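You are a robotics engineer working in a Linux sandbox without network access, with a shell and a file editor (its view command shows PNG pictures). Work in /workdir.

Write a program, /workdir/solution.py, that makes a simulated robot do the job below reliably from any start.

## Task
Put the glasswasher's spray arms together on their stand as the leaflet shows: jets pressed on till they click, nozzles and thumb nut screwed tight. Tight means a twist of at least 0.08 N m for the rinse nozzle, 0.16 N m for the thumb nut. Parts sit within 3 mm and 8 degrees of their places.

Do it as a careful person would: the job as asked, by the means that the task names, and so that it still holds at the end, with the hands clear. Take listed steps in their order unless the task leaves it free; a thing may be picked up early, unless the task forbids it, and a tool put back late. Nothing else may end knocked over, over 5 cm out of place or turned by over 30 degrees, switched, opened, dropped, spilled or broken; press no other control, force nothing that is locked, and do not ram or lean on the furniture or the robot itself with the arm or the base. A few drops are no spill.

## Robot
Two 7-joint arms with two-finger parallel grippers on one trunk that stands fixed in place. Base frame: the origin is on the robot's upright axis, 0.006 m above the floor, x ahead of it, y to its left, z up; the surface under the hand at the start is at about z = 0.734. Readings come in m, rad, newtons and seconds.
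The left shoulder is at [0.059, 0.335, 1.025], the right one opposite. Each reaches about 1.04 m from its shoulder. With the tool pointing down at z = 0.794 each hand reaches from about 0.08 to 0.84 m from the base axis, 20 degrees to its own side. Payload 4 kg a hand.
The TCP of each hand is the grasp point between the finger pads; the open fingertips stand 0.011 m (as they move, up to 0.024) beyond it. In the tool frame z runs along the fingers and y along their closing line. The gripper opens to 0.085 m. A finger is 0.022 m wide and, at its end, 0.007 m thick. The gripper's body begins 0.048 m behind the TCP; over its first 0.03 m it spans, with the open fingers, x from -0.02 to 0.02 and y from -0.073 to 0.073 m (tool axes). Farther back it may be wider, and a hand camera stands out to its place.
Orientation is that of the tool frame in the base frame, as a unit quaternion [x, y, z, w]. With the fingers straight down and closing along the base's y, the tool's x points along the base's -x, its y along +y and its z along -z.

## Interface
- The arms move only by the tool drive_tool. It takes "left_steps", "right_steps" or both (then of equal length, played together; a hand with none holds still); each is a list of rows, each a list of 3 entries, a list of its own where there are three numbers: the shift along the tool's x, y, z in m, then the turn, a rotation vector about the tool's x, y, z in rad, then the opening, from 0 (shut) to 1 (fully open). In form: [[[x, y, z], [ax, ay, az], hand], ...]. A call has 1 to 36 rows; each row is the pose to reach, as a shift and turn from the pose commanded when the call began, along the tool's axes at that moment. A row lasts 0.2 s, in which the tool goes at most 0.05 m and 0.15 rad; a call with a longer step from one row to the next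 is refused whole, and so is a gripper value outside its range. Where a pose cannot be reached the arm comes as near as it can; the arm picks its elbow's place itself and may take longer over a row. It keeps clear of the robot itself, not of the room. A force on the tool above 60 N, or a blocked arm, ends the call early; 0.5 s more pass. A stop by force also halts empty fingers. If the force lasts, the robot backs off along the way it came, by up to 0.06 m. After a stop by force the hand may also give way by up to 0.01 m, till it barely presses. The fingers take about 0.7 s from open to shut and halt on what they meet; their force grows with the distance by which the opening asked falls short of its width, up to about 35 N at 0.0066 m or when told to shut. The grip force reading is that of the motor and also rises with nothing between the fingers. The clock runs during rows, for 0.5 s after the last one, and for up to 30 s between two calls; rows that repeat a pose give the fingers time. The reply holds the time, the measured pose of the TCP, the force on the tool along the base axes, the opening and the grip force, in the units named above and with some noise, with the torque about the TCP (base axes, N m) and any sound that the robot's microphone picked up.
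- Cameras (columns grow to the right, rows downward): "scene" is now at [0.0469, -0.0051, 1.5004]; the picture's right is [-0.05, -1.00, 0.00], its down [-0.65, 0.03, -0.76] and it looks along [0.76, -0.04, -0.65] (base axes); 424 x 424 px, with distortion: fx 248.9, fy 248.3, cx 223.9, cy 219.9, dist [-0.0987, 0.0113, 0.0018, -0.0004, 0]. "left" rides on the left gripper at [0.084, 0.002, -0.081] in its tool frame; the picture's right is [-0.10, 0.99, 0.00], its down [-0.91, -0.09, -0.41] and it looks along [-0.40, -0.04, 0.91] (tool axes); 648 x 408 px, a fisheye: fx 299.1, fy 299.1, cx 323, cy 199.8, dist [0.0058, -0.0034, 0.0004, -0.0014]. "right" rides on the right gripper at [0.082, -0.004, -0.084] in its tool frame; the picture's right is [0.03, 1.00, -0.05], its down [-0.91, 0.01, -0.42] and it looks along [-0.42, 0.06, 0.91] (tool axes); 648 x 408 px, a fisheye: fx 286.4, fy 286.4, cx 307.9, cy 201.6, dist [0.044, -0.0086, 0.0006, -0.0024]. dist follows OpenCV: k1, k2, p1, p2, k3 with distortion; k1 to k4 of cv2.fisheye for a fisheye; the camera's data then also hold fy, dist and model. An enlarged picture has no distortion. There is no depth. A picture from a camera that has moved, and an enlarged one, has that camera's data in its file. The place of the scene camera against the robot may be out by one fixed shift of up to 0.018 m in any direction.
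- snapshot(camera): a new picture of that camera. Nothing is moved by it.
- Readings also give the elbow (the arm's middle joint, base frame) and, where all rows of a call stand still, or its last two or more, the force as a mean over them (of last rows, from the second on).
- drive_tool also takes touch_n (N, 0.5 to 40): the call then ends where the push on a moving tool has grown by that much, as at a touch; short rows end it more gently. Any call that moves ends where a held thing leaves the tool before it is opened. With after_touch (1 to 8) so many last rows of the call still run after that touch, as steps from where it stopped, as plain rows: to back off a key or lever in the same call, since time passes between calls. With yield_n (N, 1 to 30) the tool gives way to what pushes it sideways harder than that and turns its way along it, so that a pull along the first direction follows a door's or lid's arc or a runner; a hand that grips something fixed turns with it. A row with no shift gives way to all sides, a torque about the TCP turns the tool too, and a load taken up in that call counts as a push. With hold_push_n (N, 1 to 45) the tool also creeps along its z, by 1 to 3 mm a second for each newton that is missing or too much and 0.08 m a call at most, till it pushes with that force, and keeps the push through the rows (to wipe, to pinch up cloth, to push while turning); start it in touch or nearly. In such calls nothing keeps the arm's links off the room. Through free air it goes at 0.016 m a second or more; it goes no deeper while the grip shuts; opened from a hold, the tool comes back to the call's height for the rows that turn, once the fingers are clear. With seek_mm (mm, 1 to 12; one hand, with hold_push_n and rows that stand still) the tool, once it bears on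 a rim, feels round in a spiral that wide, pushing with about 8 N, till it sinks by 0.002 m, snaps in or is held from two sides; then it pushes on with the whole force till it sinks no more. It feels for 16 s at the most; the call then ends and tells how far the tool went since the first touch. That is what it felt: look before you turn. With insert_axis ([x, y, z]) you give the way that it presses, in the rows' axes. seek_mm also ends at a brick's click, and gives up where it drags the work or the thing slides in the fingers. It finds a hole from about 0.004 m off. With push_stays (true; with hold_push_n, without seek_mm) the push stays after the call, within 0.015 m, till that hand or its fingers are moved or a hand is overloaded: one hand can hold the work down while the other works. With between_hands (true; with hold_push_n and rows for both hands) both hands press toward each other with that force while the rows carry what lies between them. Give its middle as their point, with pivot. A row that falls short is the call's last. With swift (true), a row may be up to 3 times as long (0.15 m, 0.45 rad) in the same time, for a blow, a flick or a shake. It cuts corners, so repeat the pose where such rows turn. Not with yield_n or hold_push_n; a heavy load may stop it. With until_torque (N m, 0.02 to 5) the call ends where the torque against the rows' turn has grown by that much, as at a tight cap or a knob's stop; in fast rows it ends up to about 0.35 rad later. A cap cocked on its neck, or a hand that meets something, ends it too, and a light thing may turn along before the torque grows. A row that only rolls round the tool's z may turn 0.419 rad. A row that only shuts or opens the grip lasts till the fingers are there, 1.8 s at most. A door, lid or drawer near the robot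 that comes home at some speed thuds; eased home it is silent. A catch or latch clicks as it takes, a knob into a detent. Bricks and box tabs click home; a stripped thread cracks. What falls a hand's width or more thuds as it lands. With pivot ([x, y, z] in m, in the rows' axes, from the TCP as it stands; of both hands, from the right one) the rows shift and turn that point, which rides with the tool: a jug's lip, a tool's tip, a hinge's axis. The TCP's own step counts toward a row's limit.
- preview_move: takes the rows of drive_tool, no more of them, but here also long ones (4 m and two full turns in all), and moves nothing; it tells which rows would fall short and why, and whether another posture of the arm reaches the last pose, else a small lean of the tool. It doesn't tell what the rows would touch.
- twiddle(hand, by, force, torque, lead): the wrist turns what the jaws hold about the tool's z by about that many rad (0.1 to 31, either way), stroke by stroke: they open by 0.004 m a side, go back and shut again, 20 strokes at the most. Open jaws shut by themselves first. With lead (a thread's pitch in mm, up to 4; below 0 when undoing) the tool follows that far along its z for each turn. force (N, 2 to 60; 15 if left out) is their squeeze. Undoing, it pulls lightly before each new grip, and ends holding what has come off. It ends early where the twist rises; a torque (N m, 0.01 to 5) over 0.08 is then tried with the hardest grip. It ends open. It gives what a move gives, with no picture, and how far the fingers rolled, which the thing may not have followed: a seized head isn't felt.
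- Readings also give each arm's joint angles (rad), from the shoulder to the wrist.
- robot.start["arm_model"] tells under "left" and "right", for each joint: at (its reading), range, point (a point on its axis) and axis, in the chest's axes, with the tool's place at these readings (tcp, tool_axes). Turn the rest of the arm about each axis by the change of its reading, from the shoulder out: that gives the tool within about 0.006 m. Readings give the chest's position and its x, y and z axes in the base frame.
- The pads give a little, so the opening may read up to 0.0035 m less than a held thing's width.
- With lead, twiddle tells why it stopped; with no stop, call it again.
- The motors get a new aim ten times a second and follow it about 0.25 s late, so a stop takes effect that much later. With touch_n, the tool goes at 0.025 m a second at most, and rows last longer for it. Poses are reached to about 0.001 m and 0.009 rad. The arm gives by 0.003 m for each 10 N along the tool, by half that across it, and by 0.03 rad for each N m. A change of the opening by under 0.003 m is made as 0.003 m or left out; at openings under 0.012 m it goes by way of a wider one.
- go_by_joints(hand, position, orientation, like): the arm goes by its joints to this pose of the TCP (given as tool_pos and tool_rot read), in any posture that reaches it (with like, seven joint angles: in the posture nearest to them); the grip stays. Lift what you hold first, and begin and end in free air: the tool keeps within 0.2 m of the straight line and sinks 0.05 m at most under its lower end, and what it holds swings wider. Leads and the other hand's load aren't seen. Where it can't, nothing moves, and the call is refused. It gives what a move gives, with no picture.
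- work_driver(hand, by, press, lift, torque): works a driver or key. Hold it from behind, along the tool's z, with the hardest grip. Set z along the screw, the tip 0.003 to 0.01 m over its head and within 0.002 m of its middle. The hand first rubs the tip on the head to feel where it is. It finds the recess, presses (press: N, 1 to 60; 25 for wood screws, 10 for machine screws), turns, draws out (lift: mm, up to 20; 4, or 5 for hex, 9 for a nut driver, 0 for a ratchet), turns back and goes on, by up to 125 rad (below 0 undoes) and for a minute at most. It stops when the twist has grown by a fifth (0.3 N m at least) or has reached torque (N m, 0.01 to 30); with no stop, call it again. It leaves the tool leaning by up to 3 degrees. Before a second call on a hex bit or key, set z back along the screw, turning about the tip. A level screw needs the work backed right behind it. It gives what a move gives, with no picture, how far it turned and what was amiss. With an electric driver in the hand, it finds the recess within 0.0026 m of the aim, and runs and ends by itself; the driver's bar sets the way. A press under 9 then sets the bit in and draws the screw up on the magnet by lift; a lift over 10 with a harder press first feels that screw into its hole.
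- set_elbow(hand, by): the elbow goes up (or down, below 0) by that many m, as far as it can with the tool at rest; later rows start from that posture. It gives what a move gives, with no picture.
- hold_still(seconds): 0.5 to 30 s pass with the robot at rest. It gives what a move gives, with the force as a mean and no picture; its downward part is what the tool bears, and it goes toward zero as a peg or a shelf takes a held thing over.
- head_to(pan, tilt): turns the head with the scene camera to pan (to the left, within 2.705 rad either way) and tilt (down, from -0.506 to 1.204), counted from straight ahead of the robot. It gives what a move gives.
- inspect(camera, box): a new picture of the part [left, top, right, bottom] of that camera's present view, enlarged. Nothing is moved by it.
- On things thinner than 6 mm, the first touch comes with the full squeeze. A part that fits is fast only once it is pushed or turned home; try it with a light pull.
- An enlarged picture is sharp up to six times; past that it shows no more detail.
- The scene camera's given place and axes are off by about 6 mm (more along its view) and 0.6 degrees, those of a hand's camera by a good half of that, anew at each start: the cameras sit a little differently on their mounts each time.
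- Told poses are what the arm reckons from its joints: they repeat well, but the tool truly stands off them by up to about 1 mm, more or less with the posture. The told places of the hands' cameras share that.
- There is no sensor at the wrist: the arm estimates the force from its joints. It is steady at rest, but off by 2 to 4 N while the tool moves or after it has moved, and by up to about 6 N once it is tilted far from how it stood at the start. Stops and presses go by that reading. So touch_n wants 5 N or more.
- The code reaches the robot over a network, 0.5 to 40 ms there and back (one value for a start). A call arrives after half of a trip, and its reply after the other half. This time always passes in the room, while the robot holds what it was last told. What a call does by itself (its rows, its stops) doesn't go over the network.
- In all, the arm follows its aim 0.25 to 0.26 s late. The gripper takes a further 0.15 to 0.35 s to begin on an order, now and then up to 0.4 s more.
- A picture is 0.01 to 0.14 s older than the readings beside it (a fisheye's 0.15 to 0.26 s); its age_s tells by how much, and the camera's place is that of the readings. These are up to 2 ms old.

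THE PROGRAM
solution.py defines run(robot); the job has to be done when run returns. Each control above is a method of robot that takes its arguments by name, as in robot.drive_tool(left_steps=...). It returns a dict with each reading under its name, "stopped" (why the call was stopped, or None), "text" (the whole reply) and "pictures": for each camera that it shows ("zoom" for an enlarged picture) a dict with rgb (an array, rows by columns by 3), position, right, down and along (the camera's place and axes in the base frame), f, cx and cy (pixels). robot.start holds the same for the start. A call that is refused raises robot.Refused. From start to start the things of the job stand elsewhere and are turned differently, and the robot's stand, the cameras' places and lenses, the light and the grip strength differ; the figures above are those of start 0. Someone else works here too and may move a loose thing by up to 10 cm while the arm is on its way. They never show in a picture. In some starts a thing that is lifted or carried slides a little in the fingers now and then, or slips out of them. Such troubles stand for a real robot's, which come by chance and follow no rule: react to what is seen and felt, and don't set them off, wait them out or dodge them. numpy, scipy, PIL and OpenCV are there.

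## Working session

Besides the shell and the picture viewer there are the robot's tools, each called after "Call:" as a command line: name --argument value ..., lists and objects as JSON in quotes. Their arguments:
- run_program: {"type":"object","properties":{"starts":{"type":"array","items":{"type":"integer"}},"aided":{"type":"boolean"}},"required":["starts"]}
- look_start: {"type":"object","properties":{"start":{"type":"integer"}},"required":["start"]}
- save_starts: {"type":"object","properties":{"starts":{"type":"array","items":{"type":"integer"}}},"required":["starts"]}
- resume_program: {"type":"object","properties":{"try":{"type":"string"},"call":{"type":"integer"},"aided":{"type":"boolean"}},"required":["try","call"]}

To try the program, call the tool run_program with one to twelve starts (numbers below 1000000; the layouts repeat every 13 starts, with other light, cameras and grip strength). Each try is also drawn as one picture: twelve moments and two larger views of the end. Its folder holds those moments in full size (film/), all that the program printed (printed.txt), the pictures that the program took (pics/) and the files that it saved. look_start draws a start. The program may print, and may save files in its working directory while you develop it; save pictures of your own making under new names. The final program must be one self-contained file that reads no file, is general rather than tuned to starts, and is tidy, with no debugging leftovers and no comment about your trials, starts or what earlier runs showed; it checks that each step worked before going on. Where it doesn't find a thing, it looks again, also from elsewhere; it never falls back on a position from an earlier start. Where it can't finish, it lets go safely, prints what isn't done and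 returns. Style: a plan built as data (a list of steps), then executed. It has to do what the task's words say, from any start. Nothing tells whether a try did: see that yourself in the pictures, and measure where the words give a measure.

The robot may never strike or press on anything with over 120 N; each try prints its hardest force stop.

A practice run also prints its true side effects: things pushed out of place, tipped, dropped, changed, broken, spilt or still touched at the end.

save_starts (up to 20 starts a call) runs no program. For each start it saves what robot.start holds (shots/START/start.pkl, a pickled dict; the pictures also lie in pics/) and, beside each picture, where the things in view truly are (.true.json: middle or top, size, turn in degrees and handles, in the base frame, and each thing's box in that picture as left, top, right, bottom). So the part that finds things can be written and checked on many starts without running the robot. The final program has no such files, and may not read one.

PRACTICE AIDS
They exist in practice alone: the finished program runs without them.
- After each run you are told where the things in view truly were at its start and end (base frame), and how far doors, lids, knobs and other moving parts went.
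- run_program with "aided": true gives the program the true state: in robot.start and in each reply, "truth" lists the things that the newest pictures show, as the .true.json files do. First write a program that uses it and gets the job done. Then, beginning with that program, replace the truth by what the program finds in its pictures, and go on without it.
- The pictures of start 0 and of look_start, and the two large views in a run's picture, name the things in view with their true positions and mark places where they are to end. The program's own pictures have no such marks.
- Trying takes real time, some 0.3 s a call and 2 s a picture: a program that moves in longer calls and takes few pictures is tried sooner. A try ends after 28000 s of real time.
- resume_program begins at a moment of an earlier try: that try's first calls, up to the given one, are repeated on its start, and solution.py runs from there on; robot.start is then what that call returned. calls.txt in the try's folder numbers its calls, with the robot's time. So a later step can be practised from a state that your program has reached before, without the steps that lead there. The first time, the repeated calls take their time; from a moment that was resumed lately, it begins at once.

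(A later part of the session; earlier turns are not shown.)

```bash
cd /workdir && cat src/f_bench.py src/i_plan.py src/z_dev.py
```

```text
# ---------------------------------------------------------------- what is known of the bench

TABLE_GUESS, TRAY_FLOOR, TRAY_RIM = 0.74, 4 * MM, 15 * MM
TILE, FINE = 42 * MM, 1.5 * MM
NO_SHIFT = np.zeros((1, 3))
GLIMPSED, ARM_SEEN, SEEN, STAND_SEEN, KNOWN, PLAIN = 0.18, 0.22, 0.3, 0.33, 0.42, 0.6

Hint = namedtuple('Hint', 'score part eye')


def tray_outlines(views, height, centre, half):
    """Corners of the green patches of a tray's size on a level plane, the most tray-like first."""
    step = 3 * MM
    points = np.r_[centre[:2], height] + grid(half, step)
    side = math.isqrt(len(points))
    green = np.zeros((side, side), np.float32)
    for view in views:
        green = np.maximum(green, sample(view.colour('green'), view.pixels(points).reshape(side, side, 2)))
    mask = cv2.morphologyEx(np.uint8(green > 0.5), cv2.MORPH_OPEN, np.ones((3, 3)))
    mask = cv2.morphologyEx(mask, cv2.MORPH_CLOSE, np.ones((15, 15)))
    outlines = []
    for contour in cv2.findContours(mask, cv2.RETR_EXTERNAL, cv2.CHAIN_APPROX_NONE)[0]:
        if 0.02 < cv2.contourArea(contour) * step ** 2 < 0.2:
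            corners = cv2.boxPoints(cv2.minAreaRect(contour))[:, ::-1] * step + points[0, :2]
            outlines.append(np.c_[corners, [height] * 4])
    return sorted(outlines, key=lambda outline: norm(outline.mean(axis=0)[:2] - centre[:2]))


class Bench:
    """The table, the trays, the stand and the parts, as far as they have been seen."""

    def __init__(self):
        self.table, self.size, self.measured = TABLE_GUESS, MM, False
        self.kit = make_kit(self.size)
        self.trays, self.loose, self.fitted = [], [], {}
        self.hints, self.mirages = [], []

    @property
    def stand(self):
        return self.fitted['stand']

    @property
    def things(self):
        return self.loose + list(self.fitted.values())

    @property
    def overhead(self):
        """A height of the TCP at which the hand passes over all the work."""
        return self.table + 0.22

    def in_tray(self, point):
        return any(inside(tray, point) > 0 for tray in self.trays)

    def floor(self, point):
        """The point of the table or of a tray under a point."""
        return np.r_[point[:2], self.table + TRAY_FLOOR * self.in_tray(point)]

    def ground(self, point):
        """Like floor, but on the stand's plate where the point is over that."""
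        on_plate = self.fitted and (abs(self.stand.pose.inverse @ point) < PLATE * self.size)[:2].all()
        return self.floor(point) + (PLATE[2] * self.size if on_plate else 0) * Z

    def taken(self, point):
        """Whether a known thing is at a point."""
        return any(thing.kind.shape.distance(thing.pose.inverse @ point[None]) < 4 * MM for thing in self.things)

    def jammed_in(self, part):
        """The tray whose rims a spray arm touches with both its ends, or None."""
        ends = part.pose @ np.outer((-1, 1), part.kind.half_length * X)
        return next((tray for tray in self.trays if abs(inside(tray, ends) - MM).max() < 6 * MM), None)

    def free_spots(self, part):
        """A few places in the trays, well apart, with room to set a part down, as (room, point)."""
        obstacles, spots = self.obstacles(part), []
        points = [self.floor(point) for tray in self.trays for point in tray.mean(axis=0) + grid(0.16, 0.02)
                  if inside(tray, point) > 0]
        for room, point in ranked([(norm((obstacles - point)[:, :2]).min(), point) for point in points], best_first=True):
            if room > 35 * MM and all(norm(point - other) > 0.07 for _, other in spots):
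                spots.append((room, point))
        return spots

    def obstacles(self, *left_out):
        """Points on everything that a hand could meet."""
        points = [thing.points for thing in self.things if thing not in left_out]
        for tray in self.trays:
            inner = tray + 5 * MM * unit(tray.mean(axis=0) - tray)
            for a, b in zip(inner, np.roll(inner, 1, axis=0)):
                points.append(np.linspace(a, b, 45) * [1, 1, 0] + (self.table + TRAY_RIM) * Z)
        return np.vstack(points + [np.empty((0, 3))])

    def assembly(self, *left_out):
        """The stand with what is on it, in the base frame."""
        return sum((thing.kind.shape.at(thing.pose) for thing in self.fitted.values() if thing not in left_out), Shape())

    def point(self, seat, height):
        """A point on the axis of a seat."""
        return self.fitted[seat.on].pose @ (np.array([seat.x, 0, height]) * self.size)

    def missing(self):
        names = [thing.kind.name for thing in self.things]
        return [kind for kind in self.kit.values() if kind.colour and names.count(kind.name) < kind.count]

    def candidates(self, views, core, shape, colour, centre, half, keep):
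        """Fits of an upright thing anywhere in a square of the bench, best first."""
        poses = [Pose(self.floor(centre + shift)) for shift in grid(half, TILE)]
        slack = [2 * MM, 2 * MM, 0.5 * MM if self.measured else 6 * MM, 0, 0]
        found = search(views, core, poses, grid(TILE / 2, FINE), FINE, slack + [0], colour, keep, 10 * MM)
        if shape is not core:
            yaws = np.arange(0, math.pi, 0.025)
            found = [search(views, shape, [upright(pose.p, yaw) for yaw in yaws], NO_SHIFT, 2 * FINE,
                            slack + [0.03], colour, 2)[0] for _, pose in found]
        return ranked(found, best_first=True)

    def glimpses(self, view, centre, half):
        """What may be missing parts in a square of the bench, the likeliest first."""
        view, found = view.behind(self.assembly()), []
        for kind in self.missing():
            fits = self.candidates([view], kind.core, kind.shape, kind.colour, centre, half, kind.count + 3)
            found += [(score, Thing(kind, pose)) for score, pose in fits if score > GLIMPSED]
        return [thing for _, thing in ranked(found, best_first=True)]

    def resting(self, view, kind, point, tilt):
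        """The best fit of a round part that rests near a point, tipped by an angle, as (score, thing)."""
        rest, turnable = kind.rest(tilt), 0 < tilt < HEAD_DOWN
        shape, shifts = kind.shape.at(rest), grid(12 * MM, MM)
        slack = [2 * MM, 2 * MM, 0.5 * MM, 0, 0, 0.15 * turnable]
        poses = [upright(self.ground(point), yaw) for yaw in (np.arange(0, 2 * math.pi, 0.35) if turnable else [0])]
        score, pose = best_of(search([view], shape, [pose], shifts, MM, slack, kind.colour, 1)[0] for pose in poses)
        return score * ramp(view.share_shown(shape, pose), 0.3, 0.8), Thing(kind, pose @ rest)

    def identify(self, view, kinds, point):
        """Which round part rests near a point, and which way up, as (score, thing)."""
        view = view.behind(self.assembly())
        ways = [(kind, tilt) for kind in kinds for tilt in (0, *kind.tilts)]
        fits = [self.resting(view, kind, point, tilt) for kind, tilt in ways if tilt in (0, HEAD_DOWN)]
        if best_of(fits)[0] < PLAIN:
            fits += [self.resting(view, kind, point, tilt) for kind, tilt in ways if tilt not in (0, HEAD_DOWN)]
        return best_of((score * (0.9 if abs(thing.tilt - PROPPED) < 0.1 else 1), thing) for score, thing in fits)

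    def make_out_arm(self, view, part):
        """A spray arm that was glimpsed, which may be propped on something, as (score, thing)."""
        view, kind = view.behind(self.assembly()), part.kind
        poses = [part.pose @ Pose(R=turn(pitch * Y)) + lift * MM * unit(view.pose.p - part.pose.p)
                 for lift in (0, 7, 14, 24) for pitch in (-0.14, -0.07, 0, 0.07, 0.14)]
        slack = [3 * MM, 3 * MM, 5 * MM, 0.005, 0.05, 0.03]
        score, pose = search([view], kind.shape, poses, grid(6 * MM, FINE), FINE, slack, kind.colour, 5)[0]
        level_score = match([view], kind.shape, part.pose, kind.colour)
        propped = score > level_score + 0.08 and pose.p[2] > self.floor(pose.p)[2] + 2 * MM
        return (score, Thing(kind, pose)) if propped else (level_score, part)

    def note(self, score, part, eye):
        """Takes in a find: at once if the part plainly stands upright, and else as a hint."""
        likely, plain = (KNOWN, PLAIN) if part.kind.round else (SEEN, KNOWN)
        if score > plain and part.tilt < 0.2 and not self.taken(part.middle):
            self.loose.append(part)
        elif score > likely:
            self.hints.append(Hint(score, part, eye))

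    def weigh_hints(self):
        """Takes the best hints for the parts still missing. A weak one off the trays has to show from two places."""
        for score, part, eye in ranked(self.hints, best_first=True):
            again = any(norm(other.part.middle - part.middle) < 7 * MM and norm(other.eye - eye) > 40 * MM
                        for other in self.hints)
            refuted = sum(norm(mirage - part.middle) < 10 * MM for mirage in self.mirages)
            credible = sum((self.in_tray(part.middle), again, score > PLAIN)) > refuted
            if credible and part.kind in self.missing() and not self.taken(part.middle):
                self.loose.append(part)

    def check_loose(self, part, view):
        """Makes sure from close by that a loose part lies where it was seen."""
        kind, attitude = part.kind, Pose(R=part.pose.R)
        slack = [2 * MM, 2 * MM, 0.4 * MM, 0, 0, 0.1 * math.sin(part.tilt) if kind.round else 0.03]
        score, pose = search([view.behind(self.assembly())], kind.shape.at(attitude), [Pose(part.pose.p)],
                             grid(6 * MM, MM), MM, slack, kind.colour, 2)[0]
        if score < SEEN:
            self.loose.remove(part)
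            self.mirages.append(part.middle)
            raise Trouble(f'the {kind.name} is not where it was seen')
        part.pose = pose @ attitude

    def check_held(self, part, view):
        """Finds how a part lies in the fingers."""
        kind, pose = part.kind, part.pose
        shifts = grid(6 * MM, MM)[:, [0, 2, 1]] @ pose.R.T
        poses = [pose.turned(pitch * pose.R[:, 1], part.middle) for pitch in (0, -0.12, 0.12)]
        yaw = 0 if kind.round else 0.05
        kept = fit([view], kind.shape, pose, [MM, 0.5 * MM, 0.3 * MM, 0.003, 0.01, yaw])
        kept_score = match([view], kind.shape, kept)
        score, slid = search([view], kind.shape, poses, shifts, MM, [3 * MM, 0.5 * MM, 3 * MM, 0.01, 0.1, yaw])[0]
        if max(score, kept_score) < SEEN:
            raise Trouble(f'the {kind.name} cannot be made out in the fingers')
        part.pose = slid if score > kept_score + 0.04 else kept

    def stack(self):
        """The round things on the spindle, in the stand's frame."""
        return sum((thing.kind.core.at(Pose(thing.local.p)) for thing in self.fitted.values()
                    if thing.parent and thing.parent is self.stand), Shape())

    def find_stand(self, views, centre, half):
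        """Looks for the stand in a square of the bench; tells whether it is there."""
        kind, stack = self.kit['stand'], self.stack()
        score, pose = self.candidates(views, kind.core + stack, kind.shape + stack, None, centre, half, 5)[0]
        if score > STAND_SEEN:
            stand = self.fitted.setdefault('stand', Thing(kind, pose))
            stand.pose = upright(pose.p, stand.pose.yaw + wrap(pose.yaw - stand.pose.yaw, math.pi))
        return score > STAND_SEEN

    def track(self, views):
        """Brings the poses of the stand and of the arms on it up to date."""
        stand = self.stand
        shape = stand.kind.shape + self.stack()
        on_axis = [thing for thing in self.fitted.values() if thing is stand or (thing.parent is stand and thing.kind.round)]
        past_arms = [view.behind(self.assembly(*on_axis)) for view in views]
        poses = [upright(self.floor(stand.pose.p), stand.pose.yaw + yaw) for yaw in np.linspace(-0.2, 0.2, 11)]
        score, pose = search(past_arms, shape, poses, grid(8 * MM, 2 * MM), 2 * MM, [3 * MM, 3 * MM, 0.2 * MM, 0, 0, 0.03], keep=2)[0]
        if score > SEEN:
            stand.pose = pose
        elif not self.find_stand(views, stand.pose.p, 0.13):
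            raise Trouble('the stand is not where it was seen')
        self.track_arms(views)

    def track_arms(self, views):
        for arm in self.fitted.values():
            if arm.parent is self.stand and not arm.kind.round:
                self.track_arm(arm, views)

    def track_arm(self, arm, views):
        riders = [thing for thing in self.fitted.values() if thing.parent is arm]
        shape = sum((thing.kind.shape.at(thing.local) for thing in riders), arm.kind.shape)
        shape.skin = arm.kind.shape.skin
        views = [view.behind(self.assembly(arm, *riders)) for view in views]
        foot, middle = self.stand.pose @ (arm.seat.z * self.size * Z), arm.kind.height / 2 * Z
        for swing in (0.15, math.pi / 2):
            poses = [upright(foot + middle, arm.pose.yaw + yaw) @ Pose(R=turn(tilt * Y)) @ Pose(-middle)
                     for yaw in np.arange(-swing, swing, 0.025) for tilt in (-0.06, 0, 0.06)]
            slack = [0.5 * MM, 0.5 * MM, 0.5 * MM, 0.02, 0.04, 0.03]
            score, pose = search(views, shape, poses, NO_SHIFT, 2 * FINE, slack, arm.kind.colour, 3)[0]
            if score > ARM_SEEN:
                arm.pose = pose
                return
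        raise Trouble(f'the {arm.kind.name} cannot be made out on the stand')

    def sight(self, thing, point, views):
        """The place of a point of a fitted thing, from the edges next to it."""
        views = [view.behind(self.assembly(thing)) for view in views]
        local = thing.pose.inverse @ point
        return fit(views, thing.kind.shape.near(local, 28 * MM), thing.pose, [MM, MM, MM, 0, 0, 0], (0.7, 0.3)) @ local

    def heights_on(self, seat, views):
        """How far over its seat a part is seen on the seat's axis: a list, empty if it is not there."""
        kind, parent = self.kit[seat.kind], self.fitted[seat.on]
        riders = [thing for thing in self.fitted.values() if thing.rides_on(self.fitted.get(seat.name))]
        views = [view.behind(self.assembly(*riders)) for view in views]
        home = Pose(self.point(seat, seat.z), parent.pose.R)
        poses = [home @ Pose(height * Z) for height in np.arange(0, (seat.tip - seat.z + 1) * self.size, 2 * MM)]
        score, pose = search(views, kind.core, poses, grid(MM, MM), MM, [0.4 * MM, 0.4 * MM, 2 * MM, 0.02, 0.02, 0], kind.colour, 3)[0]
        return [(home.inverse @ pose.p)[2]] if score > SEEN else []


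# ---------------------------------------------------------------- the plan

Seat = namedtuple('Seat', 'name kind on x z tip engaged yaw thread pitch torque', defaults=(0.0,) * 4)
Step = namedtuple('Step', 'words action arguments', defaults=((),))

LOWER_BUSH = Seat('lower bush', 'bush', 'stand', 0, 20, SPINDLE_TIP, 40)
WASH_ARM = Seat('wash arm', 'wash arm', 'stand', 0, 34, SPINDLE_TIP, 40)
JETS = [Seat(f'jet {i + 1}', 'jet', 'wash arm', x, PEG_FOOT, PEG_TIP, 3.5) for i, x in enumerate(PEGS)]
SLEEVE = Seat('sleeve', 'sleeve', 'stand', 0, 58, SPINDLE_TIP, 40)
RINSE_ARM = Seat('rinse arm', 'rinse arm', 'stand', 0, 88, SPINDLE_TIP, 25, math.pi / 2)
NOZZLES = [Seat(f'nozzle {i + 1}', 'nozzle', 'rinse arm', x, STUD_FOOT, STUD_TIP, -2, thread=3, pitch=1.0, torque=0.08)
           for i, x in enumerate(STUDS)]
UPPER_BUSH = Seat('upper bush', 'bush', 'stand', 0, 108, SPINDLE_TIP, 20)
NUT = Seat('thumb nut', 'nut', 'stand', 0, 124, SPINDLE_TIP, -2, thread=8, pitch=1.25, torque=0.16)

PLAN = [
    Step('find the trays', Job.find_trays),
    Step('calibrate the hand cameras', Job.calibrate_cameras),
    Step('find the parts', Job.survey_trays),
    Step('find the stand', Job.find_stand),
    *[Step(f'put on the {seat.name}', Job.put_on, (seat,)) for seat in (LOWER_BUSH, WASH_ARM)],
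    *[Step(f'click on {seat.name}', Job.click_on, (seat,)) for seat in JETS],
    *[Step(f'put on the {seat.name}', Job.put_on, (seat,)) for seat in (SLEEVE, RINSE_ARM)],
    *[Step(f'put on {seat.name}', Job.put_on, (seat,)) for seat in NOZZLES],
    *[Step(f'screw {seat.name} tight', Job.screw_tight, (seat,)) for seat in NOZZLES],
    *[Step(f'put on the {seat.name}', Job.put_on, (seat,)) for seat in (UPPER_BUSH, NUT)],
    Step('screw the thumb nut tight', Job.screw_tight, (NUT,)),
    Step('set the arms as the leaflet shows', Job.true_up),
]
WITHDRAW = Step('take the hands clear', Job.withdraw)
ATTEMPTS = 7


def carry_out(job, step):
    """Does one step, with a fresh start after each trouble; tells whether it got done."""
    for attempt in range(ATTEMPTS):
        try:
            if attempt and step is not WITHDRAW:
                job.recover()
            step.action(job, *step.arguments)
            return True
        except Trouble as trouble:
            print(f'{step.words}: {trouble}')
    return False


def run(robot):
    job = Job(robot)
    left = list(itertools.dropwhile(lambda step: carry_out(job, step), PLAN))
    left += [] if carry_out(job, WITHDRAW) else [WITHDRAW]
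    print('Not done: ' + '; '.join(step.words for step in left) if left else 'The spray arms are assembled.')


# ================= development harness =================
import builtins as _b, pickle as _pk, time as _tm, traceback as _tb, sys as _sys, base64 as _b64, zlib as _zl
np.set_printoptions(precision=4,suppress=True,linewidth=200)
_D=dict(n=0,truth={},rec=[],log=None,job=None,t=0,fresh=[])
_NAMES={'stand':'spindle stand','bush':'bearing bush','sleeve':'spacer sleeve','nut':'thumb nut','jet':'wash jet','nozzle':'rinse nozzle','wash arm':'wash arm','rinse arm':'rinse arm'}
def _log(*a):
    if _D['log']: _b.print(*a,file=_D['log'],flush=True)
def print(*a):
    _log('!!',*a); _b.print(*a)
def _r(v,k=1,n=1): return '['+' '.join(f'{x*k:.{n}f}' for x in np.ravel(v))+']'
class _Rec:
    def __init__(s,robot): s._r=robot; s.start=robot.start; s.Refused=robot.Refused; s._keep('start',{},robot.start)
    def _keep(s,name,kw,r):
        e={k:v for k,v in r.items() if k not in('pictures','text')}
        e['pictures']={c:{k:(v if k!='rgb' else None) for k,v in p.items()} for c,p in (r.get('pictures') or {}).items()}
        _D['rec'].append((name,kw,e))
        if r.get('truth'): _D['fresh']=r['truth']
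    def __getattr__(s,name):
        def f(**kw):
            _D['n']+=1
            try: r=getattr(s._r,name)(**kw)
            except s.Refused as e:
                _log(f' #{_D["n"]} {name} REFUSED {e}'); _D['rec'].append((name,kw,str(e))); raise
            s._keep(name,kw,r)
            if 't' in r:
                _D['t']=r['t']; h=kw.get('hand') or ('left' if 'left_steps' in kw else 'right')
                opt={k:v for k,v in kw.items() if k not in('left_steps','right_steps','hand','position','orientation','like','insert_axis')}
                ex={k:r[k] for k in('heard','fingers rolled','strokes') if r.get(k) is not None}
                q=r[h+'_joint angles']
                _log(f' #{_D["n"]} {name[:5]} {h[0]} n={len(kw.get(h+"_steps",[]))} t={r["t"]:.0f} p={_r(r[h+"_tool_pos"],1000)} F={_r(r[h+"_contact_force"],1,0)} gap={r[h+"_finger_gap"]*1000:.1f} q3={q[2]:.2f} q4={q[3]:.2f} q7={q[6]:.1f} ey={r[h+"_elbow"][1]:.2f}',opt or '',ex or '',str(r['stopped'] or '')[:90])
            else: _log(f' #{_D["n"]} {name}',kw.get('box',''))
            return r
        return f
def _vs(thing):
    c=[t for t in _D['fresh'] if t['name']==_NAMES[thing.kind.name]]
    if not c: return ''
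    h={'wash arm':27/24,'rinse arm':22/20}.get(thing.kind.name,1)*thing.kind.height
    m=thing.pose@(h/2*Z); t=min(c,key=lambda t:norm(np.array(t['centre'])-m))
    y='' if thing.kind.round else f' yaw {np.degrees(wrap(thing.pose.yaw-np.radians(t["yaw"]),np.pi)):.1f}'
    return f'{thing.kind.name} err{_r(m-t["centre"],1000)}{y} tilt {np.degrees(np.arccos(min(1,thing.pose.R[2,2]))):.1f}/{t["tilt"]}'
def _gs(g):
    if not g.arm: return 'none'
    a,b=g.start@g.hold.pose,g.goal@g.hold.pose; L=lambda p:math.asin(p.R[2,0])
    return f'{g.cost:.1f} {g.arm.side} lean {L(a):.2f}->{L(b):.2f} at {_r(g.hold.pose.p,1000,0)} twist {g.arm.twist(a):.2f}->{g.arm.twist(b):.2f} stretch {g.arm.stretch(a):.3f}->{g.arm.stretch(b):.3f} tilt {g.part.tilt:.1f}->{math.acos(min(1,g.goal.R[2,2])):.1f}'
def _after(cls,name,fn):
    old=getattr(cls,name)
    def new(self,*a,**k):
        r=old(self,*a,**k); _log('   ',name,fn(self,r,*a)); return r
    setattr(cls,name,new)
_search=search
def search(*a,**k):
    r=_search(*a,**k); who=_sys._getframe(1).f_code.co_name
    if who not in('candidates','<listcomp>','<genexpr>'): _log('      search',who,_r([s for s,_ in r],1,2))
    return r
_after(Bench,'candidates',lambda s,r,v,core,shape,col,*a:f'{col} r={norm(core.edges[:,0,:2]).max()*1000:.0f} '+' '.join(f'{x:.2f}' for x,_ in r))
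_rs=Bench.resting
def _rs2(s,v,k,p,t):
    r=_rs(s,v,k,p,t); _D.setdefault('rs',[]).append(f'{k.name[:3]}{t:.1f}:{r[0]:.2f}'.replace('0.','.')); return r
Bench.resting=_rs2
_after(Bench,'identify',lambda s,r,*a:f'{r[0]:.2f} {_vs(r[1]) or r[1].kind.name} {_r(r[1].middle,1000,0)} | '+' '.join(_D.pop('rs')))
_after(Bench,'make_out_arm',lambda s,r,*a:f'{r[0]:.2f} {_vs(r[1]) or r[1].kind.name} tilt {r[1].tilt:.2f}')
_after(Bench,'check_loose',lambda s,r,p,*a:_vs(p))
_held=Bench.check_held
def _ch(s,p,v,*a):
    l=p.local; r=_held(s,p,v,*a); d=l.inverse@p.local
    _log('    check_held',f'{match([v],p.kind.shape,p.pose):.2f} d{_r(d@(p.kind.height/2*Z)-p.kind.height/2*Z,1000)} r{_r(np.degrees(turn_vector(d.R)))}',_vs(p)); return r
Bench.check_held=_ch
_after(Bench,'track',lambda s,r,*a:f'{_r(s.stand.pose.p,1000)} {np.degrees(s.stand.pose.yaw):.1f} '+'; '.join((f'rel {np.degrees(wrap(t.local.yaw,np.pi)):.1f} ' if t.parent else '')+_vs(t) for t in s.fitted.values() if not t.kind.round))
_after(Bench,'find_stand',lambda s,r,*a:r and _vs(s.stand))
_after(Bench,'sight',lambda s,r,t,p,*a:f'{_r(r,1000)} moved {_r(r-p,1000)}')
_after(Bench,'heights_on',lambda s,r,seat,*a:_r(r,1000)+(_vs(s.fitted[seat.name]) if seat.name in s.fitted else ''))
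_after(Mover,'calibrate',lambda s,r,arm,name,*a:f'{arm.side} {name} {_r(arm.mount.R@arm.mount_error.p,1000)} {_r(np.degrees(turn_vector(arm.mount_error.R)),1,2)} size {s.bench.size*1000:.4f} table {s.bench.table:.4f}')
_after(Mover,'choose_grasp',lambda s,r,*a:_gs(r))
_after(Job,'outline_tray',lambda s,r,arm,i:f'{_r(s.bench.trays[i].mean(0),1000,0)} {_r(norm(np.diff(s.bench.trays[i],axis=0))[:2],1000,0)}')
_after(Mover,'choose_stance',lambda s,r,*a:f'{r[0].side} lean {math.acos(min(1,-r[1].R[2,2])):.2f} swing {r[2]:.1f}')
def _py(thing):
    c=[t for t in _D['fresh'] if t['name']==_NAMES[thing.kind.name]]
    return c and (lambda t:f"{_r(t['centre'],1000)} yaw {t['yaw']} tilt {t['tilt']}")(min(c,key=lambda t:norm(np.array(t['centre'])-thing.middle)))
_after(Job,'stroke',lambda s,r,arm,p,*a:f'{_py(p)} | {_py(p.parent)} q3 {arm.reading("joint angles")[2]:.2f}')
def _tw(s,r,arm,p,axis,*a):
    a,b=[e for _,_,e in _D['rec'][-3:-1]]; d=lambda k:np.array(a[arm.side+k])-b[arm.side+k]
    return f'{r:.2f} dT {d("_ft_torque")[2]:.2f} dF {np.cross(d("_contact_force"),axis-s.bench.stand.pose.p)[2]:.2f} grip {a[arm.side+"_gripper_force"]} {_py(p)} | {_py(p.parent)}'
_after(Job,'try_twist',_tw)
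_after(Job,'offer',lambda s,r,arm,seat,yaw,aside:f'{seat.name} aside {_r(aside,1000)} depth {(r[1]-arm.held.pose.p[2])*1000:.1f} foot {arm.held.pose.p[2]*1000:.1f} lag {arm.lag*1000:.1f} {_py(arm.held)}')
def _hf(s,r,way):
    a,b=[np.array(e[s.side+'_tool_pos']) for _,_,e in _D['rec'][-3:-1]]; return f'{r} {(b-a)@way*1000:.1f} {_py(s.held)}'
_after(Arm,'held_from',_hf)
_after(Arm,'unwind',lambda s,r:s.angles)
_after(Job,'press',lambda s,r,arm,*a:f'{r} {_py(s.bench.stand)}')
_after(Mover,'choose_pair',lambda s,r,*a:[(x.side,_r(p.p,1000,0),round(math.asin(p.R[2,0]),2)) for x,p in r])
_after(Mover,'pull_free',lambda s,r,p:_vs(p))
def _state(job):
    b=job.bench; P=lambda p:p and (p.p,p.R)
    names={id(t):n for n,t in b.fitted.items()}
    return dict(arms=[(P(a.mount_error),a.calibrated,a.opening,a.parked,a.rest,a.joint_points,a.joint_axes,P(a.rest_pose),P(a.mount)) for a in job.arms],ahead=job.ahead,
        bench=(b.table,b.size,b.measured,b.trays,None),loose=[(t.kind.name,P(t.pose)) for t in b.loose],
        fitted=[(n,t.kind.name,P(t.local),names.get(id(t.parent)),t.fast) for n,t in b.fitted.items()])
def _restore(job,s):
    b=job.bench; Q=lambda p:p and Pose(*p); job.ahead=s['ahead']
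    for a,v in zip(job.arms,s['arms']):
        a.mount_error,a.calibrated,a.opening,a.parked,a.rest,a.joint_points,a.joint_axes,a.rest_pose,a.mount=Q(v[0]),*v[1:7],Q(v[7]),Q(v[8])
    b.table,b.size,b.measured,b.trays,p=s['bench']; b.kit=make_kit(b.size)
    if b.trays: job.mark_area(b.trays)
    b.loose=[Thing(b.kit[k],Q(p)) for k,p in s['loose']]
    seats={x.name:x for st in PLAN for x in st.arguments if isinstance(x,Seat)}
    for n,k,p,par,*fast in s['fitted']:
        t=b.fitted[n]=Thing(b.kit[k],Q(p)); t.parent=b.fitted.get(par); t.seat=seats.get(n); t.fast=fast[0]; t.seated=True
_carry=carry_out
def carry_out(job,step):
    i=(PLAN+[WITHDRAW]).index(step)
    if _RESUME and i<_RESUME[0]: return True
    if _RESUME and i==_RESUME[0]: _restore(job,_pk.loads(_zl.decompress(_b64.b64decode(_RESUME[1]))))
    if _STOP is not None and i>=_STOP: raise KeyboardInterrupt
    _D['job']=job; _D.setdefault('states',{})[i]=(_D['n'],_state(job))
    _log(f'== {i} {step.words}  (call {_D["n"]}, t {_D["t"]:.0f}, cpu {_tm.process_time():.0f}, wall {_tm.time()-_D["t0"]:.0f})')
    return _carry(job,step)
_run=run
def run(robot,save=True):
    _D['log']=_D['log'] or open('log.txt','w'); _D['t0']=_tm.time()
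    try: _run(_Rec(robot))
    except KeyboardInterrupt: pass
    except Exception: _log(_tb.format_exc()[-700:]); _b.print('CRASH')
    _log(f'== end (call {_D["n"]}, t {_D["t"]:.0f}, cpu {_tm.process_time():.0f}, wall {_tm.time()-_D["t0"]:.0f})')
    if save: _pk.dump(dict(rec=_D['rec'],states=_D.get('states'),resume=_RESUME),open('rec.pkl','wb'))
```

```bash
cd /workdir && cat src/g_moves.py
```

```text
# ---------------------------------------------------------------- moving about the bench

LEANS = (0.0, 0.15, 0.3, 0.42, 0.54, 0.66, 0.8, 0.92)
TIPPING_LEANS = (-0.7, -0.5, -0.3, 0.0, 0.3, 0.5, 0.7, 0.9, 1.05)
PLAY, FARTHEST_JUT, SHOULDER_ROOM = 12 * MM, 32 * MM, 0.12 * spokes(4)
LONGEST_STROKE, ALONG_THE_ARM = 2.4, 0.95
HOLD_DOWN, PULL = 32, 13 * MM

Grasp = namedtuple('Grasp', 'cost arm part start hold goal', defaults=(None,) * 5)


class Mover:
    """Chooses poses for the hands and takes them there, clear of what is on the bench."""

    def __init__(self, robot):
        self.link, self.bench = Link(robot), Bench()
        self.arms = [Arm(self.link, side) for side in ('right', 'left')]
        self.ahead = float(robot.start['head pan, tilt'][0])
        self.mark_area([np.array([arm.pose.p, self.parking(arm).p]) for arm in self.arms])

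    def mark_area(self, outlines):
        """Notes the work area: what lies between the shoulders and some outlines is taken to be open above."""
        area = convex(np.vstack(outlines + [arm.shoulder + SHOULDER_ROOM for arm in self.arms]))
        for arm in self.arms:
            arm.area = area

    def parking(self, arm):
        point = arm.shoulder + 0.28 * heading(self.ahead)
        return Pose(np.r_[point[:2], self.bench.overhead + 0.08], tool_axes(self.ahead))

    @property
    def hands(self):
        """The arms whose cameras can be trusted."""
        return [arm for arm in self.arms if arm.calibrated]

    def strain(self, arm, pose):
        """The cost of a pose by reach, wrist twist and how far the hand juts out of the work area."""
        stretch, twist = arm.stretch(pose), abs(arm.twist(pose))
        if not 0.3 < stretch < REACH or twist > 2.0 or pose.R[2, 2] > -0.48:
            return math.inf
        jut, hand = arm.jut(pose), pose @ np.outer((0, -WRIST_TO_TCP), Z)
        if jut > FARTHEST_JUT + max(0.0, -inside(arm.area, pose.p)):
            return math.inf
        if any(norm((hand - self.parking(other).p)[:, :2]).min() < 0.22 for other in self.arms if other is not arm):
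            return math.inf
        return (max(0.0, stretch - 0.68, 0.38 - stretch) / 0.04) ** 2 + (twist / 1.3) ** 2 + (jut / 0.03) ** 2

    def crowding(self, arm, pose, body, obstacles):
        """The cost of a pose by how near the hand comes to things, there and on the way down to it."""
        fingers, wrist = ((pose @ shape.skin[:, 0])[:, 2].min() for shape in (body, arm.wrist))
        if min(fingers, wrist - 12 * MM) < self.bench.ground(pose.p)[2] + 1.5 * MM:
            return math.inf
        points = pose.inverse @ obstacles[norm(obstacles - pose.p) < 0.28]
        if body.rise(points, pose.R[2], 1.5 * MM) > 0:
            return math.inf
        return (max(0.0, 9 * MM - body.distance(points)) / (4 * MM)) ** 2

    def cost(self, arm, pose, body, obstacles, headroom):
        cost = max(self.strain(arm, pose), self.strain(arm, pose + headroom * Z))
        return cost + self.crowding(arm, pose, body, obstacles) if math.isfinite(cost) else cost

    def clear_of(self, pose, body, obstacles, margin):
        """The pose, raised as far as the hand needs to be clear of the obstacles."""
        points = pose.inverse @ obstacles[norm(obstacles - pose.p) < 0.35]
        return pose + body.rise(points, pose.R[2], margin) * Z

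    def carry(self, arm, goal):
        """Goes up, across and down to a pose, no higher than what lies between calls for."""
        start, body, obstacles = arm.aim, arm.body(), self.bench.obstacles(arm.held)
        line = [start] + arm.route(start, goal, 15 * MM, 0.08)
        margin = 22 * MM if len(line) > 9 else 9 * MM
        heights = np.array([self.clear_of(pose, body, obstacles, margin).p[2] for pose in line])
        heights = np.minimum(np.maximum.accumulate(heights), np.maximum.accumulate(heights[::-1])[::-1])
        places = np.arange(len(line))
        heights = (heights - 15 * MM * (abs(places[:, None] - places) - 1).clip(min=0)).max(axis=1)
        poses = [start]
        for pose in [pose + (height - pose.p[2]) * Z for pose, height in zip(line, heights)] + [goal]:
            poses += arm.line(poses[-1], arm.within_reach(pose))
        arm.follow_tucked(poses[1:])

    def rise(self, arm):
        """Takes a hand straight up over all the work."""
        if arm.pose.p[2] < self.bench.overhead - 5 * MM:
            arm.follow_tucked(arm.upward(self.bench.overhead - arm.pose.p[2], 25 * MM))

    def travel(self, arm, goal, beside=None):
        """Takes a hand to a pose, with the other hand out of its way unless it is to work beside it."""
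        for other in self.arms:
            if other not in (arm, beside):
                self.park(other)
        arm.parked = False
        far = norm((goal.p - arm.pose.p)[:2]) > 0.2 or abs(arm.twist(goal) - arm.twist(arm.pose)) > 0.6
        if far and not arm.held:
            self.rise(arm)
            arm.jump(arm.within_reach(goal + max(0.0, self.bench.overhead - goal.p[2]) * Z))
        self.carry(arm, goal)

    def park(self, arm):
        if not arm.parked:
            self.rise(arm)
            arm.jump(self.parking(arm))
            arm.parked = True

    def nearest_arm(self, point, arms=None):
        return min(arms or self.hands, key=lambda arm: norm(arm.shoulder - point) - 0.05 * arm.calibrated + 0.03 * arm.parked)

    def overlook(self, arm, point, height=0.39):
        """Takes a hand's camera high over a point of the bench."""
        point, options = self.bench.floor(point), []
        for lean, aside, back in itertools.product((0.25, 0.4, 0.55, 0.7), (0, -0.3, 0.3), (0, 0.07, -0.07, 0.14, -0.14)):
            yaw = arm.bearing(point) + aside
            axes = tool_axes(yaw, lean)
            eye = point + height * math.cos(lean - 0.25) * Z - (back + height * math.sin(lean - 0.25)) * heading(yaw)
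            pose = Pose(eye - axes @ arm.camera.p, axes)
            pose += max(0.0, self.bench.overhead - pose.p[2]) * Z
            options.append((self.strain(arm, pose) + 8 * lean + 60 * abs(back), pose))
        if not cheapest(options):
            raise Trouble(f'the {arm.side} hand cannot get over {point.round(2)}')
        self.travel(arm, cheapest(options)[1])
        arm.open(FULL_GAP)

    def viewpoint(self, arm, pose, point, earlier, slant=0.0):
        """A pose near the given one from which a point shows past the hand, and differently than before."""
        body, obstacles, assembly = arm.body(), self.bench.obstacles(arm.held), self.bench.assembly()
        marks = point + MM * Z + 9 * MM * np.vstack([spokes(8), NO_SHIFT])
        marks = marks[~assembly.hides(marks, point + Z)]
        options = []
        for shift in grid(0.06, 0.02) * (1 + 2 * slant):
            candidate = self.clear_of(arm.within_reach(pose + shift + 24 * MM * Z) + -6 * MM * Z, body, obstacles, 12 * MM)
            camera = candidate @ arm.camera
            sight = unit(camera.p - point)
            hidden = (body.hides(candidate.inverse @ marks, arm.camera @ (25 * MM * Z)) | assembly.hides(marks, camera.p)).mean()
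            cost = 20 * hidden + norm(candidate.p - pose.p) / 0.05 + 0.5 * self.strain(arm, candidate)
            cost += (max(0.0, math.acos(-sight @ camera.R[:, 2]) - 0.4) / 0.05) ** 2
            for view in earlier:
                cost += (max(0.0, 0.3 - norm(sight - unit(view.pose.p - point))) / 0.08) ** 2
            if slant or not earlier:
                cost += ((norm(sight[:2]) - slant) / (0.05 if slant else 0.15)) ** 2
            options.append((cost, candidate))
        if not cheapest(options):
            raise Trouble(f'the {arm.side} hand cannot get a view of {point.round(2)}')
        return cheapest(options)[1]

    def ways_to_look(self, arm, point):
        """The easy poses of a hand, reckoned from a point, in which its camera faces that point."""
        ways = [tool_axes(arm.bearing(point) + twist, lean)
                for twist, lean in itertools.product((0, 0.5, -0.5, 1, -1, 1.4, -1.4), (0.4, 0.2, 0.55, 0, 0.8, -0.2))
                if lean * abs(math.sin(twist)) < 0.47]
        poses = [Pose(-axes @ (arm.camera @ (0.195 * Z)), axes) for axes in ways]
        return [pose for pose in poses if self.strain(arm, pose + point) < 2.5]

    def calibrate(self, arm, name, top):
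        """Looks at the top of one part from many sides to learn how the hand's camera truly sits.

        The first time, this also gives the size of the kit and the height of the table.
        """
        bench = self.bench
        kind = bench.kit[name]
        guess = np.r_[np.zeros(6), top, 1.0]
        doubt = np.r_[[3 * MM] * 3, [0.005] * 3, 0.01, 0.01, (MM, 0.003) if bench.measured else (0.015, 0.06)]
        state, sightings = guess, []

        def misses(values):
            error, found = Pose(values[:3], turn(values[3:6])), [(values - guess) / doubt]
            for camera, seen in sightings:
                miss = (camera @ error).inverse @ values[6:9] - seen * values[9]
                found.append((miss - 0.6 * unit(seen) * (miss @ unit(seen))) / (0.2 * MM))
            return np.concatenate(found)

        ways = self.ways_to_look(arm, top)
        chosen = [ways[0] @ Pose(back * arm.camera.R[:, 2]) for back in (-0.1, 0.02)]
        for _ in range(6):
            chosen.append(max(ways, key=lambda way: min(np.linalg.norm(way.R - other.R) for other in chosen)))
        for way in chosen[:2] + sorted(chosen[2:], key=lambda way: arm.twist(way + top)):
            top = state[6:9]
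            pose = arm.within_reach(way + top)
            if arm.posture(pose + 50 * MM * Z) is None:
                continue
            arm.jump(pose + 50 * MM * Z)
            arm.follow_tucked(arm.line(arm.aim, pose))
            view = arm.look_at(top, kind.radius + 14 * MM)
            shape = kind.core.at(Pose(-kind.height * state[9] * Z), state[9])
            poses = [Pose(top + share * (view.pose.p - top)) for share in np.linspace(-0.12, 0.12, 11)]
            score, found = search([view], shape, poses, grid(14 * MM, MM), MM, [5 * MM] * 3 + [0] * 3)[0]
            if score < 0.45:
                raise Trouble(f'the {name} is not where it was seen')
            sightings.append((view.pose @ arm.mount_error.inverse, view.pose.inverse @ found.p / state[9]))
            state = least_squares(misses, state, x_scale=doubt, loss='soft_l1').x
            arm.mount_error = Pose(state[:3], turn(state[3:6]))
        if len(sightings) < 3 or np.percentile(abs(misses(state)), 85) > 4:
            raise Trouble(f'the views of the {arm.side} camera do not agree')
        arm.calibrated = True
        if not bench.measured:
            bench.table += state[8] - kind.height * state[9] - bench.floor(state[6:9])[2]
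            bench.size, bench.measured = bench.size * state[9], True
            bench.kit = make_kit(bench.size)

    def holds(self, kind, best_lean):
        """The ways to hold an upright part, as (cost, hold)."""
        across, size, holds = 2 * kind.radius, self.bench.size, []
        for lean in LEANS:
            grips = [(0, 0, 0, 3 * MM, across)]
            if kind.round:
                grips += [(6 + abs(x), x * MM, 0, 3 * MM, across) for x in (-6, -3, 3, 6)]
            else:
                places, width, _ = BAR_GRIPS[kind.name]
                grips += [(25 * abs(skew), 0, skew, 3 * MM, across) for skew in (-0.1, 0.1, -0.2, 0.2)]
                grips += [(3, side * places[0] * size, 0, 3 * MM, width * size) for side in (-1, 1)]
            if kind.height > 21.5 * MM:
                grips.append((2 + 20 * lean ** 2, 0, 0, TRAY_RIM - TRAY_FLOOR + 2 * MM, across))
            holds += [(cost + ((lean - best_lean) / 0.3) ** 2, Hold(upright(x * X, skew) @ grip_pose(width, lean, low), width))
                      for cost, x, skew, low, width in grips]
        return holds

    def tipping_holds(self, part):
        """The ways to hold a round part so as to tip it, or by its ends if it lies level, as (cost, hold)."""
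        kind, rest = part.kind, part.kind.rest(part.tilt)
        grips = [(0, yaw, 2 * kind.radius) for yaw in (0, math.pi)]
        if abs(part.tilt - LYING) < 0.1:
            grips += [(2, yaw, kind.height) for yaw in (-math.pi / 2, math.pi / 2)]
        low = (rest @ (kind.height / 2 * Z))[2] - min(kind.height / 2, kind.radius) + 2 * MM
        return [(cost + (lean / 0.7) ** 2 + (x / 4) ** 2,
                 Hold(rest.inverse @ upright(ORIGIN, yaw) @ (grip_pose(width, lean, low) + x * MM * X), width))
                for (cost, yaw, width), lean, x in itertools.product(grips, TIPPING_LEANS, (-7, -4, 0, 4, 7))]

    def choose_grasp(self, part, holds, goals, headroom):
        """The cheapest way to take a part, in one of the holds, to one of the goals, given as (cost, pose)."""
        obstacles, goals, best = self.bench.obstacles(part), ranked(goals), Grasp(math.inf)
        for (awkward, hold), arm in itertools.product(ranked(holds), self.hands):
            effort = awkward + 10 * norm(part.pose.p - arm.shoulder)
            body = arm.body(hold.width + PLAY)
            start = effort < best.cost and cheapest(
                (effort + self.cost(arm, pose @ hold.pose, body, obstacles, 50 * MM), pose) for pose in part.likenesses())
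            for extra, goal in goals if start else []:
                if start[0] + extra >= best.cost:
                    break
                cost = start[0] + extra + self.cost(arm, goal @ hold.pose, body, obstacles, headroom)
                if cost < best.cost and all(arm.posture(pose @ hold.pose) is not None for pose in (start[1], goal)):
                    best = Grasp(cost, arm, part, start[1], hold, goal)
        return best

    def choose_stance(self, part, hold_at, gap, turns):
        """The hand and grip for working on a fitted part that needs so many turns.

        Returns the arm, its pose reckoned from the part's top, and how far it can swing clockwise from there.
        """
        obstacles, home, options = self.bench.obstacles(part), self.bench.point(part.seat, part.seat.z), []
        for arm, lean in itertools.product(self.hands, LEANS):
            body, yaws = arm.body(gap), arm.bearing(home) + np.linspace(-1.5, 1.5, 31)
            costs = np.array([self.cost(arm, upright(home, yaw) @ hold_at(lean), body, obstacles, 35 * MM)
                              for yaw in yaws])
            if turns and part.seat.x:
                costs[abs(wrap(yaws - part.parent.pose.yaw, math.pi)) > ALONG_THE_ARM] = math.inf
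            effort = 3 * lean + 0.3 * arm.parked
            for last, first in itertools.combinations(range(len(yaws)), 2):
                swing = min(yaws[first] - yaws[last], LONGEST_STROKE)
                options.append((effort + costs[last:first + 1].mean() + 3 * turns / swing, arm, lean, yaws[first], swing))
        if not cheapest(options):
            raise Trouble(f'no hand can get at the {part.kind.name}')
        _, arm, lean, yaw, swing = cheapest(options)
        return arm, upright(-part.kind.height * Z, yaw) @ hold_at(lean), swing

    def close_in(self, arm, pose, later=()):
        """Lowers the open fingers round something, with the elbow set for the poses that come later."""
        height = arm.aim.p[2] - pose.p[2]
        arm.tuck([*arm.line(arm.aim, pose), *later])
        arm.follow(arm.line(arm.aim, pose + height * Z) + [pose + (height - 4 * MM) * Z])
        if arm.feel(pose, 8, 3 * MM) and norm(arm.pose.p - pose.p) > 2 * MM:
            raise Trouble('the fingers met something on their way down')

    def pick(self, grasp):
        """Takes up a loose part."""
        _, arm, part, part.pose, hold, _ = grasp
        kind = part.kind
        self.travel(arm, part.pose @ hold.pose + (np.ptp((part.pose @ kind.core.edges[:, 0])[:, 2]) + 14 * MM) * Z)
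        arm.open(max(hold.width, 2 * kind.radius) + PLAY)
        self.bench.check_loose(part, arm.look_at(part.middle, kind.radius * (1 if kind.round else 2) + 14 * MM))
        arm.open(hold.width + PLAY)
        self.close_in(arm, part.pose @ hold.pose)
        part.came_from = part.pose
        arm.shut_on(hold.width)
        part.attach(arm)
        part.local += -(part.local @ hold.pose.p)[1] * Y
        arm.held, arm.held_width = part, hold.width
        arm.lift(20 * MM, 7 * MM)

    def choose_pair(self, part, tray, width):
        """A hand to grip a spray arm near one end and a hand to press on its tray, each with its pose."""
        obstacles, pulls, presses, options = self.bench.obstacles(), [], [], []
        for arm, lean in itertools.product(self.hands, LEANS):
            for pose, side in itertools.product(part.likenesses(), (-1, 1)):
                pose = pose @ Pose(side * (part.kind.half_length - 32 * MM) * X) @ grip_pose(width, lean, 2.5 * MM)
                pulls.append((self.cost(arm, pose, arm.body(width + PLAY), obstacles, 50 * MM) + 3 * lean, arm, pose))
        for arm, shift in itertools.product(self.arms, grid(0.04, 0.02)):
            spot, fist = self.bench.floor(tray.mean(axis=0) + shift), arm.body(0)
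            for lean, twist in itertools.product(LEANS, (0, -0.4, 0.4)):
                pose = upright(spot, arm.bearing(spot) + twist) @ push_pose(lean, 4 * MM)
                presses.append((self.cost(arm, pose, fist, obstacles, 50 * MM) + 3 * lean, arm, pose))
        for pull, press in itertools.product(ranked(pulls)[:8], presses):
            cost = pull[0] + press[0] + 100 * norm(pull[2].p - press[2].p)
            if pull[1] is not press[1] and math.isfinite(cost):
                one, other = pull[1].footprint(pull[2], width + PLAY), press[1].footprint(press[2], 0)
                room = -max(inside(convex(one), other).max(), inside(convex(other), one).max())
                options.append((cost + (0.05 / room if room > 15 * MM else math.inf), pull[1:], press[1:]))
        if not cheapest(options):
            raise Trouble(f'the {part.kind.name} is jammed in its tray, with no room for both hands')
        return cheapest(options)[1:]

    def pull_free(self, part):
        """Draws one end of a jammed spray arm up while the other hand holds the tray down, and lays it on the rim."""
        bench, width = self.bench, BAR_GRIPS[part.kind.name][1] * self.bench.size
        tray = bench.jammed_in(part)
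        (arm, grip), (helper, rest) = self.choose_pair(part, tray, width)
        hold = part.pose.inverse @ grip
        self.travel(arm, grip + 45 * MM * Z)
        arm.open(FULL_GAP)
        bench.check_loose(part, arm.look(part.points))
        arm.open(width + PLAY)
        grip, outward = part.pose @ hold, np.sign(hold.p[0]) * part.pose.R[:, 0]
        self.close_in(arm, grip)
        helper.open(0)
        self.travel(helper, rest + 25 * MM * Z, arm)
        if not helper.feel(rest + -16 * MM * Z):
            raise Trouble('the floor of the tray is not to be felt')
        helper.hold_down(HOLD_DOWN)
        arm.shut_on(width)
        arm.draw_out(PULL)
        raised = arm.pose.p[2] - grip.p[2]
        arm.glide(arm.aim + 12 * MM * outward, 3 * MM)
        arm.feel(arm.aim + -raised * Z, 5)
        arm.open(width + PLAY)
        arm.lift(45 * MM)
        helper.ease_off(-Z)
        self.park(helper)
        slope, heel = (TRAY_RIM - TRAY_FLOOR) / (2 * part.kind.half_length), part.pose.p - part.kind.half_length * outward
        part.pose = part.pose.turned(slope * np.cross(outward, Z), heel) + 12 * MM * outward
        bench.loose = [other for other in bench.loose if other is part or inside(tray, other.middle) < 0]

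    def let_go(self, arm, parent=None, pose=None):
        part, arm.held = arm.held, None
        arm.relax()
        part.attach(parent, pose)
        arm.open(arm.held_width + PLAY)

    def set_down(self, arm, pose):
        """Puts the held part down on the bench at about a pose."""
        part = arm.held
        tool = pose @ part.local.inverse
        self.travel(arm, tool + 25 * MM * Z)
        arm.feel(tool + -2 * MM * Z, 6)
        self.let_go(arm)
        arm.lift(45 * MM, 10 * MM)

    def shove(self, thing, grips, width, shift, angle):
        """Grips a thing of the assembly, slides it by a shift and swings it by an angle round the spindle.

        grips: frames on the thing, on the line between the fingers at the height of their lowest corner.
        """
        bench = self.bench

        def moved(pose, share):
            return pose.turned(share * angle * Z, bench.stand.pose.p) + share * shift

        moving = [other for other in bench.things if other.rides_on(bench.stand if norm(shift) else thing)]
        everything, resting = bench.obstacles(), bench.obstacles(*moving)
        options = []
        for arm in self.hands:
            body = arm.body(width + PLAY)
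            for grip, lean in itertools.product(grips, LEANS):
                hold = grip @ grip_pose(width, lean, 0)
                pose = thing.pose @ hold
                cost = self.cost(arm, pose, body, everything, 60 * MM) + (lean / 0.5) ** 2 + 0.5 * arm.parked
                for share in (0.33, 0.67, 1):
                    cost += self.cost(arm, moved(pose, share), body, resting, 60 * MM) / 3 if math.isfinite(cost) else 0
                options.append((cost, arm, hold, grip))
        if not cheapest(options):
            raise Trouble(f'no hand can get hold of the {thing.kind.name}')
        _, arm, hold, grip = cheapest(options)
        arm.open(width + PLAY)
        over = self.clear_of(thing.pose @ hold + 45 * MM * Z, arm.body(0), everything, 15 * MM)
        self.travel(arm, arm.within_reach(over))
        expected = thing.pose @ grip.p
        bench.track([arm.look(bench.assembly().skin[:, 0])])
        if norm(thing.pose @ grip.p - expected) > 8 * MM:
            raise Trouble(f'the {thing.kind.name} has moved')
        level = upright(thing.pose @ grip.p, (thing.pose @ grip).yaw) @ grip.inverse @ hold
        count = 4 + int(norm(shift) / (4 * MM) + abs(angle) / 0.05)
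        path = [moved(level, (i + 1) / count) for i in range(count)]
        self.close_in(arm, level, path)
        arm.shut_on(width)
        arm.drive(path)
        arm.relax()
        carried = bench.stand if norm(shift) else thing
        carried.pose = moved(carried.pose, 1)
        arm.open(width + PLAY)
        arm.lift(over.p[2] - level.p[2], 10 * MM)
        return arm
```

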